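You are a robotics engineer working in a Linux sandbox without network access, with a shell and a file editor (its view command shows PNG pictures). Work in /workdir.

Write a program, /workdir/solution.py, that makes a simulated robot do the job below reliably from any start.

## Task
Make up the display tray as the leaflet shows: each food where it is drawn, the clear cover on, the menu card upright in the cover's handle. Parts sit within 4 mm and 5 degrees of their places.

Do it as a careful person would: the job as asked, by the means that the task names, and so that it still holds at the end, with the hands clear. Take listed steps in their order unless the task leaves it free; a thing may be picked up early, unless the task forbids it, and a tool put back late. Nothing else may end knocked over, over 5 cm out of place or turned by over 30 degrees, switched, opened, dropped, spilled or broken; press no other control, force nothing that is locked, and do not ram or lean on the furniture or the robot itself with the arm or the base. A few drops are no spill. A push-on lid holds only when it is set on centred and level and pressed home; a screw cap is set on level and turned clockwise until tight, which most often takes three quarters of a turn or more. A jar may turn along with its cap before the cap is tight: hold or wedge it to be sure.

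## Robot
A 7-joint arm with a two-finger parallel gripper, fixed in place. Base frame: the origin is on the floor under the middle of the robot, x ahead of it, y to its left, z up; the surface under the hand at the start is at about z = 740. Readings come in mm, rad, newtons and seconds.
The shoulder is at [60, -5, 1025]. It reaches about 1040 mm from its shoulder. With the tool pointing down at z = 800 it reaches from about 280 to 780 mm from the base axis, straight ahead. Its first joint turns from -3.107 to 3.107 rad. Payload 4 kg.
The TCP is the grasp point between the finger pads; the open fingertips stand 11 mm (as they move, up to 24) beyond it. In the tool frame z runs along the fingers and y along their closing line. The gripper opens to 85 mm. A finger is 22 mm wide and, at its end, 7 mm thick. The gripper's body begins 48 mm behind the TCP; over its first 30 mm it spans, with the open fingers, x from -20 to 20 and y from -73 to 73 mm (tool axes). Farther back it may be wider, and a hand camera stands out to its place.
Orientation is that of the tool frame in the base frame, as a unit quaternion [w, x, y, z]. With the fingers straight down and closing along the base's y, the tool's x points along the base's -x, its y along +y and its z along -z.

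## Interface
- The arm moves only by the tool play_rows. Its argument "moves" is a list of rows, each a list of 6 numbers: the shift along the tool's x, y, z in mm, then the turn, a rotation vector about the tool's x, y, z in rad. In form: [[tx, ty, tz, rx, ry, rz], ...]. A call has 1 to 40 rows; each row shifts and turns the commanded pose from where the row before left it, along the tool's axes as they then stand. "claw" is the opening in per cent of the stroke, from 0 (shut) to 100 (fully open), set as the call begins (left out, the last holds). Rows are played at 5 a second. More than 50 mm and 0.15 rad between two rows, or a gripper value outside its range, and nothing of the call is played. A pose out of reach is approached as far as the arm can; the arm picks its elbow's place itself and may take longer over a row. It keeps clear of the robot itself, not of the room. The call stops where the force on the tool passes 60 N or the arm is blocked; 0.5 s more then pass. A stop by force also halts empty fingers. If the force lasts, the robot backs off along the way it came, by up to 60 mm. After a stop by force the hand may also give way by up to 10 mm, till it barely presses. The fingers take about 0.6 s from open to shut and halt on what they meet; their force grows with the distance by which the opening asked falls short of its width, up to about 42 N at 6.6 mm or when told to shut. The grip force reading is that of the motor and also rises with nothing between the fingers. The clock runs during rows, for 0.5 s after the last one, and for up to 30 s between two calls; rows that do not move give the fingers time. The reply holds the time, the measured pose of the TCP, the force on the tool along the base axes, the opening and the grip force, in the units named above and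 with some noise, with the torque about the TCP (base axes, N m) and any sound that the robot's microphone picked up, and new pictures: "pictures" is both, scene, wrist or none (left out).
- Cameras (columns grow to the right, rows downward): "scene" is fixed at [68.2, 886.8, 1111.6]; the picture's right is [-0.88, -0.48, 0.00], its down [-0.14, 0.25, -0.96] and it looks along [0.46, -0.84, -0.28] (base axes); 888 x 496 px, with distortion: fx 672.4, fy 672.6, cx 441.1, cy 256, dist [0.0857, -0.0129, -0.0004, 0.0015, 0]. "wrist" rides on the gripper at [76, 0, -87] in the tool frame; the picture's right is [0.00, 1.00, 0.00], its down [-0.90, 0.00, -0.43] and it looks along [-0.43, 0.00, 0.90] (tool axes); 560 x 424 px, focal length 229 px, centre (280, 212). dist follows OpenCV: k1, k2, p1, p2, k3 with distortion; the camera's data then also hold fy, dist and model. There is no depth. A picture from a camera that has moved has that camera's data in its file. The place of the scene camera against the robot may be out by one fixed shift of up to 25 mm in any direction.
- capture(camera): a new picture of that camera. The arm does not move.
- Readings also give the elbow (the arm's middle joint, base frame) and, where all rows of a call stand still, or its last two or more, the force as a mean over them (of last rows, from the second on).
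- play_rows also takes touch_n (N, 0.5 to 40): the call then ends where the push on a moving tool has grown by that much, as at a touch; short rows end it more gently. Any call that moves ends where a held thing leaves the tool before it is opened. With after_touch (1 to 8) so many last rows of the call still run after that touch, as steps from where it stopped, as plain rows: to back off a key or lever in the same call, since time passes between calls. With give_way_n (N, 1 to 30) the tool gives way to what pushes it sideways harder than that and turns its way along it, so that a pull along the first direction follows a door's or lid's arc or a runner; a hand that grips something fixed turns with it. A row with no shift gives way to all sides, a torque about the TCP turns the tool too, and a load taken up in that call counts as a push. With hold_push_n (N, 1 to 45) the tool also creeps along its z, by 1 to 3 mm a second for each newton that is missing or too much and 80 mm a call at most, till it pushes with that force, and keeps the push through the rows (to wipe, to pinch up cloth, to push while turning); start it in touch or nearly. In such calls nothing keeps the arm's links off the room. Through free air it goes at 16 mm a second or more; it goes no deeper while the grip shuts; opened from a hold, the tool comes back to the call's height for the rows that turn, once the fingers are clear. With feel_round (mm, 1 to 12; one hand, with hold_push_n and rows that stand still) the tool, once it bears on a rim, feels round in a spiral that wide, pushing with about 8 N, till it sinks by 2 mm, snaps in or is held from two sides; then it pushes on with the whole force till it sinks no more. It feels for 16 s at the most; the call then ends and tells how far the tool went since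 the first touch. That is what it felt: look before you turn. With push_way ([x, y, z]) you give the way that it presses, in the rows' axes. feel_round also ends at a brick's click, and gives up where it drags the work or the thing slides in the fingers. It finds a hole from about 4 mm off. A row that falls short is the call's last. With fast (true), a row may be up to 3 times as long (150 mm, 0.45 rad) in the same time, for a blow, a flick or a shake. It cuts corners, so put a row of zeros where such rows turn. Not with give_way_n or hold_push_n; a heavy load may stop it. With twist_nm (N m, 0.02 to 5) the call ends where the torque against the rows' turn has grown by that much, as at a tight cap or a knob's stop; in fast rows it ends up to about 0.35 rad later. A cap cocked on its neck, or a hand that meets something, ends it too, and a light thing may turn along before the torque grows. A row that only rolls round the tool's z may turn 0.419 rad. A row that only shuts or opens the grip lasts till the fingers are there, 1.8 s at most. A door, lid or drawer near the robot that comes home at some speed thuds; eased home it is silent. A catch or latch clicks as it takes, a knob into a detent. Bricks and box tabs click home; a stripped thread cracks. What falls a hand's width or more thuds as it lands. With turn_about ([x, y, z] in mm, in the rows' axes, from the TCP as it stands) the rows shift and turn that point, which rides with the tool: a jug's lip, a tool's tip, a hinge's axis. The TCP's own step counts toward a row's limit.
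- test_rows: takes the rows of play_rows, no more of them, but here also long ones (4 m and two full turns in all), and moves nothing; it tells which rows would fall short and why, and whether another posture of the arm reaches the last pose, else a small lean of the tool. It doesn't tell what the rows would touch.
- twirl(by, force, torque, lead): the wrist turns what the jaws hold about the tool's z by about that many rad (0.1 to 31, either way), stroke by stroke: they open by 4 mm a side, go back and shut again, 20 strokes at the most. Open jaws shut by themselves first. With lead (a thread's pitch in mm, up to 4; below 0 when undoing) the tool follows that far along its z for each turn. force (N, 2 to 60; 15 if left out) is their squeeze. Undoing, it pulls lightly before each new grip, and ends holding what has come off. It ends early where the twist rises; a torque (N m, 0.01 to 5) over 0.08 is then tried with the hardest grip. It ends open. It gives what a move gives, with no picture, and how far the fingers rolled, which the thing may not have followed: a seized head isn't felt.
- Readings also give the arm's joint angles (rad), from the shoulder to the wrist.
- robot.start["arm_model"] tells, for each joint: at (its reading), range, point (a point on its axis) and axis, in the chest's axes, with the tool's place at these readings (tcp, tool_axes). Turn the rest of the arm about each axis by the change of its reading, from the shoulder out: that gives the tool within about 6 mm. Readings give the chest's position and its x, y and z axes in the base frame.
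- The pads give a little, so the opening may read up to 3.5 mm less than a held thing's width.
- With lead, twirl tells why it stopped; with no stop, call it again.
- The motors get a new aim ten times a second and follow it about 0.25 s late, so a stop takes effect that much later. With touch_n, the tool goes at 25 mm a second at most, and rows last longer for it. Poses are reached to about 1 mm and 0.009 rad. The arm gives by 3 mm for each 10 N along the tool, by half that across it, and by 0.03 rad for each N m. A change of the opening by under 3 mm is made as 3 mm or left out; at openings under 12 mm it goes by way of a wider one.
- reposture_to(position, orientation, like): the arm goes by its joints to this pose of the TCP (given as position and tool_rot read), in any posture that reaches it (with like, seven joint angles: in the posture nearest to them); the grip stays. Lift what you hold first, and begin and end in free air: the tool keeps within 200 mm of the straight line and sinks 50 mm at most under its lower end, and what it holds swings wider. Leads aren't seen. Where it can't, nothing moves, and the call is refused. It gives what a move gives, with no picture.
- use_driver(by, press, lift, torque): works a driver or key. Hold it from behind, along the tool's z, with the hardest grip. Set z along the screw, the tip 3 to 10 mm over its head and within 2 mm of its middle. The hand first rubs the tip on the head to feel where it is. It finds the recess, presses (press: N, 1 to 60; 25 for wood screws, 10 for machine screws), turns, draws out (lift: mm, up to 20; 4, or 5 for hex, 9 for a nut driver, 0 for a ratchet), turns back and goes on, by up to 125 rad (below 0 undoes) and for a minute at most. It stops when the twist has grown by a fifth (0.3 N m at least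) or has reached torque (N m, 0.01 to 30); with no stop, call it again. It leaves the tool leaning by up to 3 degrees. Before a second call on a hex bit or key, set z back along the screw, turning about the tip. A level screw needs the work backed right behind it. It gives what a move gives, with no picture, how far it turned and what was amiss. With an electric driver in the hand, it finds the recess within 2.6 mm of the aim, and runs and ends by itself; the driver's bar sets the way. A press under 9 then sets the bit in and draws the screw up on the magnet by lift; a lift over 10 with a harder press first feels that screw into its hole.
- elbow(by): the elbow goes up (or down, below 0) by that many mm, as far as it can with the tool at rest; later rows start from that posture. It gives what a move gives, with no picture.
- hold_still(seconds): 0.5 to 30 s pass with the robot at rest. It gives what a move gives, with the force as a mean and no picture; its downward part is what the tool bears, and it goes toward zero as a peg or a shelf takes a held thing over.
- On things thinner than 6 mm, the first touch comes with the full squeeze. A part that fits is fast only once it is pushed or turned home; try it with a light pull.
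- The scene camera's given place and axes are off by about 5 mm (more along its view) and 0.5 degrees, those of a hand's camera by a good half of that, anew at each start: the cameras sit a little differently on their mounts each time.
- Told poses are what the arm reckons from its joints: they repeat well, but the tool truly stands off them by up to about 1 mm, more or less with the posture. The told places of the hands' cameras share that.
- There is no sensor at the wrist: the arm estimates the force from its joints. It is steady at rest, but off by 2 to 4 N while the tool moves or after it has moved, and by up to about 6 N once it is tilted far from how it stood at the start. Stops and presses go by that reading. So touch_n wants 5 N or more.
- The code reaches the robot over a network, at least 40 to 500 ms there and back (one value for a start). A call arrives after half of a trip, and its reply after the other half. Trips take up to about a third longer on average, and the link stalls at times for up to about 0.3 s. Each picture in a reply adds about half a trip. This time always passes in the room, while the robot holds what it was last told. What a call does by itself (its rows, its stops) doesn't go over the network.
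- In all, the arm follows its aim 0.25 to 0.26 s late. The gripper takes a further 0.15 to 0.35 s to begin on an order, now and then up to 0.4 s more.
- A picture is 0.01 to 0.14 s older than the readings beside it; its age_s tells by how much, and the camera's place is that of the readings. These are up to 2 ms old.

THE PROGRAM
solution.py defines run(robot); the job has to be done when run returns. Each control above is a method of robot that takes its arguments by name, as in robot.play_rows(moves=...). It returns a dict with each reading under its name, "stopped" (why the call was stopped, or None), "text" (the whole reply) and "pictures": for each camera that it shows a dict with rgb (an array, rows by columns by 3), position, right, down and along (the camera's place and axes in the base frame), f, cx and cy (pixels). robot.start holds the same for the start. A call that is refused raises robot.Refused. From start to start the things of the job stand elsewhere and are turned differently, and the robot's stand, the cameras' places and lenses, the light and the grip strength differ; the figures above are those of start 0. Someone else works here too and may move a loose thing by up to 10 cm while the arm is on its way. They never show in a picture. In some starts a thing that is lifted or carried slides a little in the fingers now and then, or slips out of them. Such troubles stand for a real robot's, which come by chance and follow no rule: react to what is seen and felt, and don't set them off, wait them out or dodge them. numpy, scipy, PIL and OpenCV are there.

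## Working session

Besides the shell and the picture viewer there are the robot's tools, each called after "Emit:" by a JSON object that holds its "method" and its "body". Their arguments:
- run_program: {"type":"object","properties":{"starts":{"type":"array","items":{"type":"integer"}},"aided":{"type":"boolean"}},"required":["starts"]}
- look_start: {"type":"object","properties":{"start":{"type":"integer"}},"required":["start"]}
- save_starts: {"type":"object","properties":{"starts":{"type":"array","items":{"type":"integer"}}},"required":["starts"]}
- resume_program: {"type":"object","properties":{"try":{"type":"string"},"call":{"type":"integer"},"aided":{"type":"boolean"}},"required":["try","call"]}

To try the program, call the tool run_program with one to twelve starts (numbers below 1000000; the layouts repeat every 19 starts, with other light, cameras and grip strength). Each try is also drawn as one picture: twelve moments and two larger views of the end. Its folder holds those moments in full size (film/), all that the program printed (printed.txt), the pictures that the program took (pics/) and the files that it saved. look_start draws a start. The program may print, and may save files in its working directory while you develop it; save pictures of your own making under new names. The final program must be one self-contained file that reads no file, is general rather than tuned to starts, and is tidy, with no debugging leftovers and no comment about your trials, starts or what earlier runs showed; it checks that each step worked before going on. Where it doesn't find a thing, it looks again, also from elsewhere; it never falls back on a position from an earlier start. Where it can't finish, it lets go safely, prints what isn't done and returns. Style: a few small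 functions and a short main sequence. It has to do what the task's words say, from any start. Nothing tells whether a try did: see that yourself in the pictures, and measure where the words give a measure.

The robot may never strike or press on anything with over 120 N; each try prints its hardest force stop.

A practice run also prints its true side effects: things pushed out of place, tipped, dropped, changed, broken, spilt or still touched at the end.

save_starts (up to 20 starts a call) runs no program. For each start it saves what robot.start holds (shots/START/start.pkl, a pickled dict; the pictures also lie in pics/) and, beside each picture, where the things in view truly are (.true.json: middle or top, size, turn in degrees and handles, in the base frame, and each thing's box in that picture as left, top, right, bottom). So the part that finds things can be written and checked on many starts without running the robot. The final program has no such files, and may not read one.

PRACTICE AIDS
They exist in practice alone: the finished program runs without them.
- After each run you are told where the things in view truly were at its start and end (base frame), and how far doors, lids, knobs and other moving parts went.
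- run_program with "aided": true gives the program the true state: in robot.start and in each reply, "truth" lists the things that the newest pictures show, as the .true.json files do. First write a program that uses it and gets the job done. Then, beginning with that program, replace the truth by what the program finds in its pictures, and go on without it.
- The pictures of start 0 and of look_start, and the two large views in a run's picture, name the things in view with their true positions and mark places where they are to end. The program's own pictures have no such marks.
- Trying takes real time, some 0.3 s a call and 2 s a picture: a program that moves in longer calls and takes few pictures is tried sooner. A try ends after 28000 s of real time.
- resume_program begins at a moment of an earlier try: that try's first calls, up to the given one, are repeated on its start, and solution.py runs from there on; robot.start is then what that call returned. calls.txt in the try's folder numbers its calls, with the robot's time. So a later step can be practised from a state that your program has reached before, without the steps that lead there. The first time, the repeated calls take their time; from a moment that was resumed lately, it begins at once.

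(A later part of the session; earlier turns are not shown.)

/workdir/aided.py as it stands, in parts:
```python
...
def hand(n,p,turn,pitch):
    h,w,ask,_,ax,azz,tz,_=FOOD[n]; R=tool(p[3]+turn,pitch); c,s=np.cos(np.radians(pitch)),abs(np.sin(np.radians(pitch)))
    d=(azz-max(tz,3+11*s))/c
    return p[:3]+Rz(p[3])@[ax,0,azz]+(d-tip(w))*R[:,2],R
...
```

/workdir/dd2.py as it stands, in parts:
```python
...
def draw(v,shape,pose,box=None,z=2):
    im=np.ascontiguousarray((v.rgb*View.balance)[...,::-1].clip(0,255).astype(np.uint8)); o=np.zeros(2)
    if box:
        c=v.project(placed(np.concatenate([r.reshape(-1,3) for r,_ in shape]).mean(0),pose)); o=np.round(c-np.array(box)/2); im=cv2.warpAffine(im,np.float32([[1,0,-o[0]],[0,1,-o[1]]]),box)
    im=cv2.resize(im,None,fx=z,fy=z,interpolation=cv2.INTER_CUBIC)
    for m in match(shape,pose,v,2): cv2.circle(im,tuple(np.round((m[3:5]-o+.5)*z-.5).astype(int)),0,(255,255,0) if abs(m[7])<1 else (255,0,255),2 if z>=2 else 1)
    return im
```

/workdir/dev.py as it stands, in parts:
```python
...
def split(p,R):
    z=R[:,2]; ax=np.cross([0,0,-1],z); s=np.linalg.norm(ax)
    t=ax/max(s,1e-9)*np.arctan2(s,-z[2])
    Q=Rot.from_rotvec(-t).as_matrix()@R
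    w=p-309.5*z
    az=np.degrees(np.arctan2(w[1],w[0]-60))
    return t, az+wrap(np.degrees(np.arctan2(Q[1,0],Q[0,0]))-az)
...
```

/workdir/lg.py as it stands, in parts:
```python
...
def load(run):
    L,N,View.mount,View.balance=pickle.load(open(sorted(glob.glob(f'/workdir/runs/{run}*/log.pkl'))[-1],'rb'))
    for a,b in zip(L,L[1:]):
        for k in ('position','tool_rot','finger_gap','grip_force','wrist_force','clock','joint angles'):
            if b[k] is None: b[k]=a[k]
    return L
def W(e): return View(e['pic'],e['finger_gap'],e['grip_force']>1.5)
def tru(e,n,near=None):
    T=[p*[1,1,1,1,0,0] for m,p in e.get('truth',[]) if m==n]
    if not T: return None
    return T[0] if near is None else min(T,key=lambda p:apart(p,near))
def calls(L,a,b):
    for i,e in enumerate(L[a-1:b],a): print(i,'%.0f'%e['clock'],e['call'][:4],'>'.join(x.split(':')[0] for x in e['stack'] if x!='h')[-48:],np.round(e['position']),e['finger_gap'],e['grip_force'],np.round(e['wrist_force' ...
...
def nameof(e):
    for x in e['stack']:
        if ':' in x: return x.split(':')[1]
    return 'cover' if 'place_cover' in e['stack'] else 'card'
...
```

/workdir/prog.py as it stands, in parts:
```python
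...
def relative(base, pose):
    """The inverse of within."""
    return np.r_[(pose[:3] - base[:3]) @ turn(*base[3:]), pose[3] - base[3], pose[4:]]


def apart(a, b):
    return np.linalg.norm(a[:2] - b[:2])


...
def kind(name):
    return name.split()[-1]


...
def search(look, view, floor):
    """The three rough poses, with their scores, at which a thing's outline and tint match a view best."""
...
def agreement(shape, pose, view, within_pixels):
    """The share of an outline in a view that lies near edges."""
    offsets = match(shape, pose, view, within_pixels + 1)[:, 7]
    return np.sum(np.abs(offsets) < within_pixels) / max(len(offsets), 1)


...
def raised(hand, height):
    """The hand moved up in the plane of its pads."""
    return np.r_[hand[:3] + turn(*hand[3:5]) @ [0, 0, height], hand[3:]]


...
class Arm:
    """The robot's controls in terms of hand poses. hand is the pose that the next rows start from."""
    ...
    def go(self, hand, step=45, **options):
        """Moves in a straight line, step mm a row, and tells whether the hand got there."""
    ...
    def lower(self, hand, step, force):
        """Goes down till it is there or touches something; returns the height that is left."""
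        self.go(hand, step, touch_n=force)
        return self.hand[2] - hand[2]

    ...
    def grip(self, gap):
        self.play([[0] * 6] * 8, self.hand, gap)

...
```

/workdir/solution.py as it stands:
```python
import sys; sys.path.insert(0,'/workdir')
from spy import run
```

```bash
cd /workdir && python - <<'E'
from lg import *
L=load('035_start52'); last={}
for i,e in enumerate(L):
    if 'truth' in e and i>190:
        print(i+1,e['stack'][-3:],[(n[:3],*np.round(p[[0,1,2,3,4]]).astype(int).tolist()) for n,p in e['truth'] if n in('tray','rice','cover','chicken')])
calls(L,214,240)
E
```

```text
196 ['spot:corn', 'look_over:corn', 'look'] [('tra', 596, -171, 740, -102, 0), ('ric', 656, -92, 743, -11, 0), ('chi', 623, -261, 743, 49, 0), ('cov', 541, -599, 740, -134, 0)]
198 ['spot:tray', 'look_over:tray', 'look'] [('tra', 596, -171, 740, -102, 0), ('ric', 656, -92, 743, -11, 0), ('chi', 623, -261, 743, 49, 0), ('cov', 541, -599, 740, -134, 0)]
200 ['spot:fritter', 'look_over:fritter', 'look'] [('tra', 596, -171, 740, -102, 0), ('ric', 656, -92, 743, -11, 0), ('chi', 623, -261, 743, 49, 0), ('cov', 541, -599, 740, -134, 0)]
202 ['spot:rice', 'look_over:rice', 'look'] [('tra', 596, -171, 740, -102, 0), ('ric', 656, -92, 743, -11, 0), ('chi', 623, -261, 743, 49, 0), ('cov', 541, -599, 740, -134, 0)]
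204 ['spot:chicken', 'look_over:chicken', 'look'] [('tra', 596, -171, 740, -102, 0), ('ric', 656, -92, 743, -11, 0), ('chi', 623, -261, 743, 49, 0), ('cov', 541, -599, 740, -134, 0)]
206 ['spot:inner tempeh', 'look_over:inner tempeh', 'look'] [('tra', 596, -171, 740, -102, 0), ('ric', 656, -92, 743, -11, 0), ('chi', 623, -261, 743, 49, 0), ('cov', 541, -599, 740, -134, 0)]
208 ['spot:outer tempeh', 'look_over:outer tempeh', 'look'] [('tra', 596, -171, 740, -102, 0), ('ric', 656, -92, 743, -11, 0), ('chi', 623, -261, 743, 49, 0), ('cov', 541, -599, 740, -134, 0)]
210 ['spot:melon', 'look_over:melon', 'look'] [('tra', 596, -171, 740, -102, 0), ('ric', 656, -92, 743, -11, 0), ('chi', 623, -261, 743, 49, 0), ('cov', 541, -599, 740, -134, 0)]
212 ['spot:corn', 'look_over:corn', 'look'] [('tra', 596, -171, 740, -102, 0), ('ric', 656, -92, 743, -11, 0), ('chi', 623, -261, 743, 49, 0), ('cov', 541, -599, 740, -134, 0)]
214 ['spot:tray', 'look_over:tray', 'look'] [('tra', 596, -171, 740, -102, 0), ('ric', 656, -92, 743, -11, 0), ('chi', 623, -261, 743, 49, 0), ('cov', 541, -599, 740, -134, 0)]
216 ['spot:tray', 'look_over:tray', 'look'] [('tra', 596, -171, 740, -102, 0), ('ric', 656, -92, 743, -11, 0), ('chi', 623, -261, 743, 49, 0), ('cov', 541, -599, 740, -134, 0)]
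218 ['spot:cover', 'look_over:cover', 'look'] [('tra', 596, -171, 740, -102, 0), ('ric', 656, -92, 743, -11, 0), ('chi', 623, -261, 743, 49, 0), ('cov', 541, -599, 740, -134, 0)]
220 ['move:cover', 'pick_up:cover', 'look'] [('tra', 596, -171, 740, -102, 0), ('ric', 656, -92, 743, -11, 0), ('chi', 623, -261, 743, 49, 0), ('cov', 541, -599, 740, -134, 0)]
228 ['move:cover', 'carry', 'look'] [('tra', 596, -171, 740, -102, 0), ('ric', 656, -92, 743, -11, 0), ('chi', 623, -261, 743, 49, 0), ('cov', 596, -168, 846, -102, 1)]
236 ['spot:cover', 'look_over:cover', 'look'] [('tra', 599, -171, 740, -102, 0), ('ric', 677, -93, 735, 0, 40), ('chi', 623, -264, 743, 169, 180), ('cov', 597, -169, 777, -102, 0)]
238 ['spot:card', 'look_over:card', 'look'] [('tra', 599, -171, 740, -102, 0), ('ric', 677, -93, 735, 0, 40), ('chi', 623, -264, 743, 169, 180), ('cov', 597, -169, 777, -102, 0)]
240 ['move:card', 'pick_up:card', 'look'] [('tra', 599, -171, 740, -102, 0), ('ric', 677, -93, 735, 0, 40), ('chi', 623, -264, 743, 169, 180), ('cov', 597, -169, 777, -102, 0)]
248 ['move:card', 'carry', 'look'] [('tra', 599, -171, 740, -102, 0), ('ric', 677, -93, 735, 0, 40), ('chi', 623, -264, 743, 169, 180), ('cov', 597, -169, 777, -102, 0)]
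256 ['spot:cover', 'look_over:cover', 'look'] [('tra', 599, -171, 740, -102, 0), ('ric', 677, -93, 735, 0, 40), ('chi', 623, -264, 743, 169, 180), ('cov', 597, -169, 777, -102, 0)]
258 ['h', 'find_card_on_cover', 'look'] [('tra', 599, -171, 740, -102, 0), ('ric', 677, -93, 735, 0, 40), ('chi', 623, -264, 743, 169, 180), ('cov', 597, -169, 777, -102, 0)]
260 ['h', 'find_card_on_cover', 'look'] [('tra', 599, -171, 740, -102, 0), ('ric', 677, -93, 735, 0, 40), ('chi', 623, -264, 743, 169, 180), ('cov', 597, -169, 777, -102, 0)]
214 403 capt >find_on_tray>find><genexpr>>spot>look_over>look [ 605. -173.  946.] 48.8 0.1 [-1.  0. -1.] 
215 406 play ind><genexpr>>spot>look_over>look>travel>go>play [ 605. -173.  946.] 48.8 0.0 [-2.  0. -1.] 
216 406 capt place_cover>find><genexpr>>spot>look_over>look [ 605. -173.  946.] 48.8 0.0 [-2.  0. -1.] 
217 418 play ind><genexpr>>spot>look_over>look>travel>go>play [ 515. -576.  944.] 48.8 0.0 [1. 1. 0.] 
218 418 capt >find_on_tray>find><genexpr>>spot>look_over>look [ 515. -576.  944.] 48.8 0.0 [1. 1. 0.] 
219 422 play place_cover>move>pick_up>travel>go>play [ 534. -590.  868.] 48.8 0.1 [ 1. -1. -1.] 
220 422 capt place_cover>move>pick_up>look [ 534. -590.  868.] 48.8 0.1 [ 1. -1. -1.] 
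221 423 play place_cover>move>pick_up>travel>go>play [ 536. -592.  854.] 48.8 0.2 [-1. -1. -2.] 
222 426 play place_cover>move>pick_up>lower>go>play [ 540. -596.  810.] 48.8 0.1 [-1. -0.  2.] 
223 428 play place_cover>move>pick_up>grip>play [ 540. -596.  810.] 26.0 0.1 [-1. -1.  2.] 
224 431 play place_cover>move>pick_up>grip>play [ 538. -595.  814.] 24.0 44.3 [-0. -1.  6.] 
225 432 play place_cover>move>carry>go>play [ 538. -594.  835.] 22.0 43.9 [ 0.  1. -2.] 
226 433 play place_cover>move>carry>travel>go>play [ 532. -588.  884.] 22.0 43.7 [-1. -1. -2.] 
227 436 play place_cover>move>carry>travel>go>play [ 596. -167.  917.] 22.0 43.8 [-2. -1. -2.] 
228 436 capt place_cover>move>carry>look [ 596. -167.  917.] 22.0 43.8 [-2. -1. -2.] 
229 437 play place_cover>move>carry>travel>go>play [ 596. -168.  902.] 22.0 43.8 [ 0. -1. -3.] 
230 439 play place_cover>move>carry>set_down>lower>go>play [ 597. -168.  864.] 22.0 43.9 [-2.  0. -3.] 
231 442 play place_cover>move>carry>set_down>lower>go>play [ 598. -168.  847.] 22.0 44.1 [-0. -0.  0.] 11: the force on the tool changed b
232 445 play place_cover>move>carry>set_down>grip>play [ 597. -168.  847.] 38.4 0.0 [-1. -1.  1.] 
233 446 play place_cover>move>carry>set_down>go>play [ 597. -168.  877.] 38.4 0.1 [-2. -0.  0.] 
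234 447 play place_cover>move>carry>set_down>travel>go>play [ 597. -168.  908.] 38.4 0.0 [-0. -1.  0.] 
235 450 play ind><genexpr>>spot>look_over>look>travel>go>play [ 605. -172.  984.] 38.4 0.2 [ 1. -2.  0.] 
236 450 capt >find_on_tray>find><genexpr>>spot>look_over>look [ 605. -172.  984.] 38.4 0.2 [ 1. -2.  0.] 
237 459 play ind><genexpr>>spot>look_over>look>travel>go>play [740.  64. 850.] 38.4 0.1 [-1. -1. -1.] 
238 459 capt place_card>find><genexpr>>spot>look_over>look [740.  64. 850.] 38.4 0.1 [-1. -1. -1.] 
239 464 play place_card>move>pick_up>travel>go>play [807.  72. 866.] 34.4 0.0 [0. 0. 2.] 
240 464 capt place_card>move>pick_up>look [807.  72. 866.] 34.4 0.0 [0. 0. 2.] 
```

View /workdir/runs/035_start52/film.png

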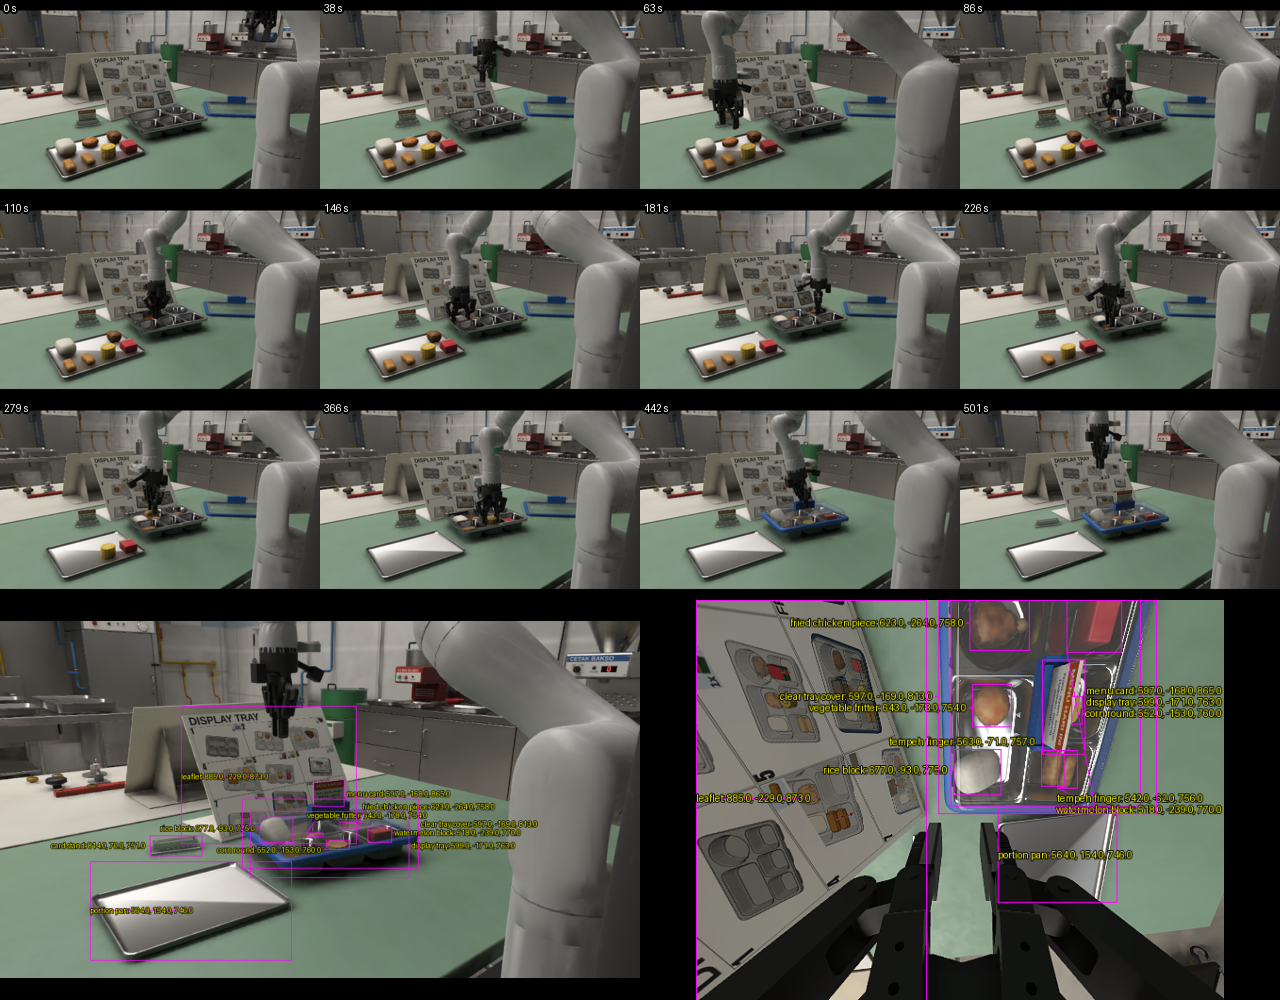

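```bash
cd /workdir && cat > ex2.py <<'E'
import sys; sys.path.insert(0,'/workdir')
from prog import *
def run(robot):
    arm=Arm(robot); arm.asked=0
    def show(tag):
        R=robot.capture(camera='wrist')['truth']
        print(tag,arm.hand.round(1).tolist(),arm.push,[(t['name'][:5],t['centre'],t['yaw'],t['tilt']) for t in R if t['name'] in('display tray','clear tray cover','fried chicken piece','rice block')])
    show('a')
    for k in range(7):
        arm.lower(raised(arm.hand,-3),2,7); show(arm.stopped[:20])
        if arm.stopped: break
    arm.grip(38); show('open')
E
printf "import sys; sys.path.insert(0,'/workdir')\nfrom ex2 import run\n" > solution.py; sed -n 226,233p runs/035_start52/calls.txt; ls runs/035_start52/film
```

```text
226 433.2 s play_rows
227 436.0 s play_rows
228 436.1 s capture
229 436.9 s play_rows
230 439.0 s play_rows
231 442.1 s play_rows
232 444.7 s play_rows
233 446.0 s play_rows
00_0s.png
01_38s.png
02_63s.png
03_86s.png
04_110s.png
05_146s.png
06_181s.png
07_226s.png
08_279s.png
09_366s.png
10_442s.png
11_501s.png
```

Emit:
{"method": "resume_program", "body": {"try": "035_start52", "call": 230, "aided": true}}

```text
start 52: the program ran to its end; ended at 450 s after 17 calls; force stops 0; side effects: none; picture: runs/036_start52/film.png
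truly, at the start (base frame, mm): display tray middle [596.0, -171.0, 763.0], turned -12.0 degrees; rice block middle [621.0, 228.0, 763.0], turned -4.0 degrees; vegetable fritter middle [619.0, 147.0, 755.0], turned -74.0 degrees; fried chicken piece middle [610.0, 66.0, 759.0], turned 3.0 degrees; tempeh finger middle [518.0, 255.0, 753.0], turned -6.0 degrees; tempeh finger middle [517.0, 201.0, 753.0], turned -1.0 degrees; corn round middle [511.0, 137.0, 761.0], turned -94.0 degrees; watermelon block middle [508.0, 65.0, 757.0], turned -98.0 degrees; clear tray cover middle [541.0, -599.0, 776.0], turned -44.0 degrees; menu card middle [811.0, 71.0, 778.0], turned -108.0 degrees
truly, at the end (base frame, mm): display tray middle [596.0, -171.0, 763.0], turned -12.0 degrees; rice block middle [656.0, -92.0, 762.0], turned -11.0 degrees; vegetable fritter middle [641.0, -166.0, 754.0], turned -11.0 degrees; fried chicken piece middle [623.0, -261.0, 758.0], turned 49.0 degrees; tempeh finger middle [580.0, -77.0, 753.0], turned 78.0 degrees; corn round middle [546.0, -160.0, 760.0], turned -115.0 degrees; watermelon block middle [530.0, -248.0, 756.0], turned 78.0 degrees; clear tray cover middle [597.0, -169.0, 813.0], turned -12.0 degrees; menu card middle [811.0, 71.0, 778.0], turned -108.0 degrees; leaflet middle [885.0, -229.0, 873.0], turned -88.0 degrees; card stand middle [812.0, 71.0, 751.0], turned -18.0 degrees; portion pan middle [564.0, 154.0, 746.0], turned -94.0 degrees
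a [596.8, -168.2, 863.7, -101.9, 0.0, 15.1] -2.8 [('displ', [596.0, -171.0, 763.0], -12.0, 0), ('rice ', [656.0, -92.0, 762.0], -11.0, 0), ('fried', [623.0, -261.0, 758.0], 49.0, 0), ('clear', [596.0, -169.0, 830.0], -12.0, 1)]
 [596.8, -168.2, 860.7, -101.9, 0.0, 15.1] -3.2 [('displ', [596.0, -171.0, 763.0], -12.0, 0), ('rice ', [656.0, -92.0, 762.0], -11.0, 0), ('fried', [623.0, -261.0, 758.0], 49.0, 0), ('clear', [597.0, -170.0, 827.0], -12.0, 1)]
 [596.8, -168.2, 857.7, -101.9, 0.0, 15.1] -2.0 [('displ', [596.0, -171.0, 763.0], -12.0, 0), ('rice ', [656.0, -92.0, 762.0], -11.0, 0), ('fried', [623.0, -261.0, 758.0], 49.0, 0), ('clear', [596.0, -169.0, 824.0], -12.0, 1)]
 [596.8, -168.2, 854.7, -101.9, 0.0, 15.1] -1.8 [('displ', [596.0, -171.0, 763.0], -12.0, 0), ('rice ', [656.0, -92.0, 762.0], -11.0, 0), ('fried', [623.0, -261.0, 758.0], 49.0, 0), ('clear', [596.0, -169.0, 821.0], -12.0, 1)]
 [596.8, -168.2, 851.7, -101.9, 0.0, 15.1] -2.1 [('displ', [596.0, -171.0, 763.0], -12.0, 0), ('rice ', [656.0, -92.0, 762.0], -11.0, 0), ('fried', [623.0, -261.0, 758.0], 49.0, 0), ('clear', [596.0, -170.0, 818.0], -12.0, 1)]
 [596.8, -168.2, 848.7, -101.9, 0.0, 15.1] -2.6 [('displ', [596.0, -171.0, 763.0], -12.0, 0), ('rice ', [656.0, -92.0, 762.0], -11.0, 0), ('fried', [623.0, -261.0, 758.0], 49.0, 0), ('clear', [596.0, -169.0, 815.0], -12.0, 1)]
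 [596.8, -168.2, 845.7, -101.9, 0.0, 15.1] -0.2 [('displ', [596.0, -171.0, 763.0], -12.0, 0), ('rice ', [656.0, -92.0, 762.0], -11.0, 0), ('fried', [623.0, -261.0, 758.0], 49.0, 0), ('clear', [597.0, -169.0, 814.0], -12.0, 0)]
 [596.8, -168.2, 842.7, -101.9, 0.0, 15.1] 4.7 [('displ', [596.0, -171.0, 763.0], -12.0, 0), ('rice ', [656.0, -92.0, 762.0], -11.0, 0), ('fried', [623.0, -261.0, 758.0], 49.0, 0), ('clear', [597.0, -169.0, 813.0], -12.0, 0)]
open [596.8, -168.2, 842.7, -101.9, 0.0, 15.1] -0.4 [('displ', [596.0, -171.0, 763.0], -12.0, 0), ('rice ', [656.0, -92.0, 762.0], -11.0, 0), ('fried', [623.0, -261.0, 758.0], 49.0, 0), ('clear', [597.0, -169.0, 813.0], -12.0, 0)]
```

```bash
cd /workdir && cat > ex2.py <<'E'
import sys; sys.path.insert(0,'/workdir')
from prog import *
def run(robot):
    arm=Arm(robot); arm.asked=0
    def show(tag):
        R=robot.capture(camera='wrist')['truth']
        print(tag,arm.hand.round(1).tolist(),arm.push,[(t['name'][:5],t['centre'],t['yaw'],t['tilt']) for t in R if t['name'] in('display tray','clear tray cover','fried chicken piece')])
    print(robot.start['text'][:600]); show('a')
    arm.grip(38); show('open')
E
```

```text
(no output)
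```

Emit:
{"method": "resume_program", "body": {"try": "035_start52", "call": 231, "aided": true}}

```text
start 52: the program ran to its end; ended at 445 s after 3 calls; force stops 0; side effects: none; picture: runs/037_start52/film.png
truly, at the start (base frame, mm): display tray middle [596.0, -171.0, 763.0], turned -12.0 degrees; rice block middle [621.0, 228.0, 763.0], turned -4.0 degrees; vegetable fritter middle [619.0, 147.0, 755.0], turned -74.0 degrees; fried chicken piece middle [610.0, 66.0, 759.0], turned 3.0 degrees; tempeh finger middle [518.0, 255.0, 753.0], turned -6.0 degrees; tempeh finger middle [517.0, 201.0, 753.0], turned -1.0 degrees; corn round middle [511.0, 137.0, 761.0], turned -94.0 degrees; watermelon block middle [508.0, 65.0, 757.0], turned -98.0 degrees; clear tray cover middle [541.0, -599.0, 776.0], turned -44.0 degrees; menu card middle [811.0, 71.0, 778.0], turned -108.0 degrees
truly, at the end (base frame, mm): display tray middle [599.0, -170.0, 763.0], turned -12.0 degrees; rice block middle [677.0, -93.0, 775.0], turned 0.0 degrees; vegetable fritter middle [643.0, -178.0, 754.0], turned -59.0 degrees; fried chicken piece middle [622.0, -264.0, 758.0], turned 169.0 degrees; tempeh finger middle [563.0, -71.0, 757.0], turned 77.0 degrees; corn round middle [552.0, -153.0, 760.0], turned -88.0 degrees; watermelon block middle [518.0, -239.0, 770.0], turned 76.0 degrees; clear tray cover middle [597.0, -169.0, 813.0], turned -12.0 degrees; menu card middle [811.0, 71.0, 778.0], turned -108.0 degrees; leaflet middle [885.0, -229.0, 873.0], turned -88.0 degrees; card stand middle [812.0, 71.0, 751.0], turned -18.0 degrees; portion pan middle [564.0, 154.0, 746.0], turned -94.0 degrees
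clock: 442.1
position: [597.7, -168.1, 847.2]
tool_rot: [-0.099, -0.625, 0.77, -0.084]
wrist_force: [-0.5, -0.4, 0.0]
torque: [0.02, -0.14, 0.08]
finger_gap: 22.0
grip_force: 43.7
joint angles: [-0.152, 0.787, 0.023, 1.374, 0.291, 1.005, -1.772]
elbow: [353.9, -50.1, 1322.1]
joints allow a turn about the tool's z of: [2.094, -5.411]
chest position: [0.2, 0.0, 1024.9]
chest axes: [[1.0, 0.0, -0.0001], [0.0, 1.0, 0.0], [0.0001, 0.0, 1.0]]
stopped in row 11: the force on the tool changed by as much as was asked; the commanded pose now lies on the row's line, as far along as the tool got
a [597.7, -168.1, 847.2, -101.8, 0.3, 14.9] 0.0 [('displ', [599.0, -171.0, 763.0], -12.0, 0), ('fried', [623.0, -264.0, 758.0], 169.0, 180), ('clear', [598.0, -169.0, 815.0], -12.0, 1)]
open [597.7, -168.1, 847.2, -101.8, 0.3, 14.9] 1.1 [('displ', [599.0, -170.0, 763.0], -12.0, 0), ('fried', [622.0, -264.0, 758.0], 169.0, 180), ('clear', [597.0, -169.0, 813.0], -12.0, 0)]
```

```bash
cd /workdir && cat > ex2.py <<'E'
import sys; sys.path.insert(0,'/workdir')
from prog import *
def run(robot):
    arm=Arm(robot); arm.asked=0; rng=np.random.default_rng(1)
    def get():
        R=robot.capture(camera='wrist')['truth']; g=lambda n:[t for t in R if t['name']==n][0]
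        return np.array(g('display tray')['centre']),np.array(g('clear tray cover')['centre']),np.array([[*g(n)['centre'],g(n)['yaw'],g(n)['tilt']] for n in('fried chicken piece','rice block','vegetable fritter')]),g('clear tray cover')['tilt']
    h0=arm.hand.copy(); T,C,F,_=get(); base=h0[:2]-C[:2]; out=[]
    for k in range(70):
        d=rng.uniform(-3.2,3.2,2); h=h0.copy(); h[:2]=base+T[:2]+d
        arm.go(h); arm.lower(raised(h,-21),2,7); z=arm.hand[2]; T2,C2,F2,tl=get(); 
        jump=np.abs(F2-F).max()>4
        out.append('%s(%.0f %.0f)%.0f%s'%('JUMP' if jump else '',*(C2-T2)[:2],C2[2]-813,'' if tl<1 else 't')); T,F=T2,F2
        arm.go(raised(arm.hand,20),5)
    print(' '.join(out))
E
```

```text
(no output)
```

Emit:
{"method": "resume_program", "body": {"try": "035_start52", "call": 230, "aided": true}}

```text
start 52: the program ran to its end; ended at 813 s after 281 calls; force stops 0; side effects: show cover is still touched; picture: runs/038_start52/film.png
truly, at the start (base frame, mm): display tray middle [596.0, -171.0, 763.0], turned -12.0 degrees; rice block middle [621.0, 228.0, 763.0], turned -4.0 degrees; vegetable fritter middle [619.0, 147.0, 755.0], turned -74.0 degrees; fried chicken piece middle [610.0, 66.0, 759.0], turned 3.0 degrees; tempeh finger middle [518.0, 255.0, 753.0], turned -6.0 degrees; tempeh finger middle [517.0, 201.0, 753.0], turned -1.0 degrees; corn round middle [511.0, 137.0, 761.0], turned -94.0 degrees; watermelon block middle [508.0, 65.0, 757.0], turned -98.0 degrees; clear tray cover middle [541.0, -599.0, 776.0], turned -44.0 degrees; menu card middle [811.0, 71.0, 778.0], turned -108.0 degrees
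truly, at the end (base frame, mm): display tray middle [603.0, -174.0, 763.0], turned -12.0 degrees; rice block middle [663.0, -95.0, 762.0], turned -11.0 degrees; vegetable fritter middle [647.0, -169.0, 754.0], turned -11.0 degrees; fried chicken piece middle [630.0, -264.0, 758.0], turned 49.0 degrees; tempeh finger middle [587.0, -80.0, 753.0], turned 78.0 degrees; tempeh finger middle [558.0, -74.0, 753.0], turned 78.0 degrees; corn round middle [553.0, -163.0, 760.0], turned -115.0 degrees; watermelon block middle [536.0, -250.0, 756.0], turned 78.0 degrees; clear tray cover middle [605.0, -174.0, 829.0], turned -12.0 degrees; menu card middle [811.0, 71.0, 778.0], turned -108.0 degrees; leaflet middle [885.0, -229.0, 873.0], turned -88.0 degrees; card stand middle [812.0, 71.0, 751.0], turned -18.0 degrees; portion pan middle [564.0, 154.0, 746.0], turned -94.0 degrees
(1 2)1 (-1 3)1 (0 -1)1 (2 0)1 (1 -3)0 (3 0)0 (0 1)0 (0 0)0 (-1 -1)0 (-1 -2)0 (2 -2)0 (1 3)0 (2 2)0 (2 -2)0 (-2 3)0 (1 -2)1 (2 1)1 (1 2)1 (-2 0)1 (0 -3)1 (2 1)1 (1 -2)0 (2 1)0 (1 1)0 (-1 2)0 (2 1)0 (-1 1)0 (-1 -2)0 (3 2)0 (2 0)0 (-1 -2)1 (2 0)0 (2 -2)0 (-1 1)1 (3 1)0 (-2 0)1 (2 0)0 (2 -3)0 (2 2)0 (2 1)0 (2 -2)0 (2 -2)0 (2 -3)0 (2 -2)0 (1 0)0 (1 -3)0 (0 -2)1 (-1 -1)1 (-2 1)1 (0 1)1 (1 -1)1 (3 0)0 (2 -1)0 (2 -3)0 (2 -2)0 (0 -3)0 (0 1)0 (1 -2)0 (0 -1)0 (1 -1)0 (1 2)0 (2 -1)0 (1 -1)0 (-2 -2)0 (0 -2)0 (-1 0)0 (3 2)0 (3 1)1 (1 2)0 (2 0)0
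```

```bash
cd /workdir && cat > show.py <<'E'
from lg import *
import sys
ims=[]
for a in sys.argv[1:]:
    run,i=a.split(':'); L=load(run); i=int(i); e=L[i-1]; n=nameof(e); k=kind(n); v=W(e); t=tru(e,k,np.array(e['pic']['position']))
    q,s=fit(LOOKS[k].shape,t,[v],LOOKS[k].slack); print(a,'from truth',relative(t,q)[:4],'%.2f'%s,'agree %.2f'%agreement(LOOKS[k].shape,q,v,2),end=' ')
    if 'spot:'+n in e['stack']:
        sc,r=min(search(LOOKS[k],v,t[2]),key=lambda r:apart(r[1],t)); q,s=fit(LOOKS[k].shape,r,[v],LOOKS[k].slack); print('rough',relative(t,r)[:4],'%.2f'%sc,'>',relative(t,q)[:4],'%.2f'%s,end='')
    print()
    ims.append(draw(v,LOOKS[k].shape,q,(150,150),3))
cv2.imwrite('v/show.png',np.vstack([np.hstack((ims+[ims[0]*0]*4)[j:j+4]) for j in range(0,len(ims),4)]))
E
python show.py 035_start49:78 035_start50:183 035_start50:200 035_start51:42
```

```text
035_start49:78 from truth [ 0.37 -0.5   0.    0.2 ] 0.31 agree 0.68 
035_start50:183 from truth [ 0.22 -0.18  0.    0.61] 0.87 agree 0.96 rough [-1.8  -6.42  0.    4.33] 1.39 > [ 0.04 -2.    0.    6.9 ] 0.50
035_start50:200 from truth [ 0.03 -0.3   0.    0.51] 0.88 agree 0.95 rough [-2.01 -7.37  0.    5.33] 1.35 > [-0.31 -2.67  0.    8.35] 0.46
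035_start51:42 from truth [1.14 0.53 0.   1.34] 0.44 agree 0.59 rough [  1.56   0.31   0.   179.33] 1.38 > [  1.37   1.65   0.   176.56] 0.47
```

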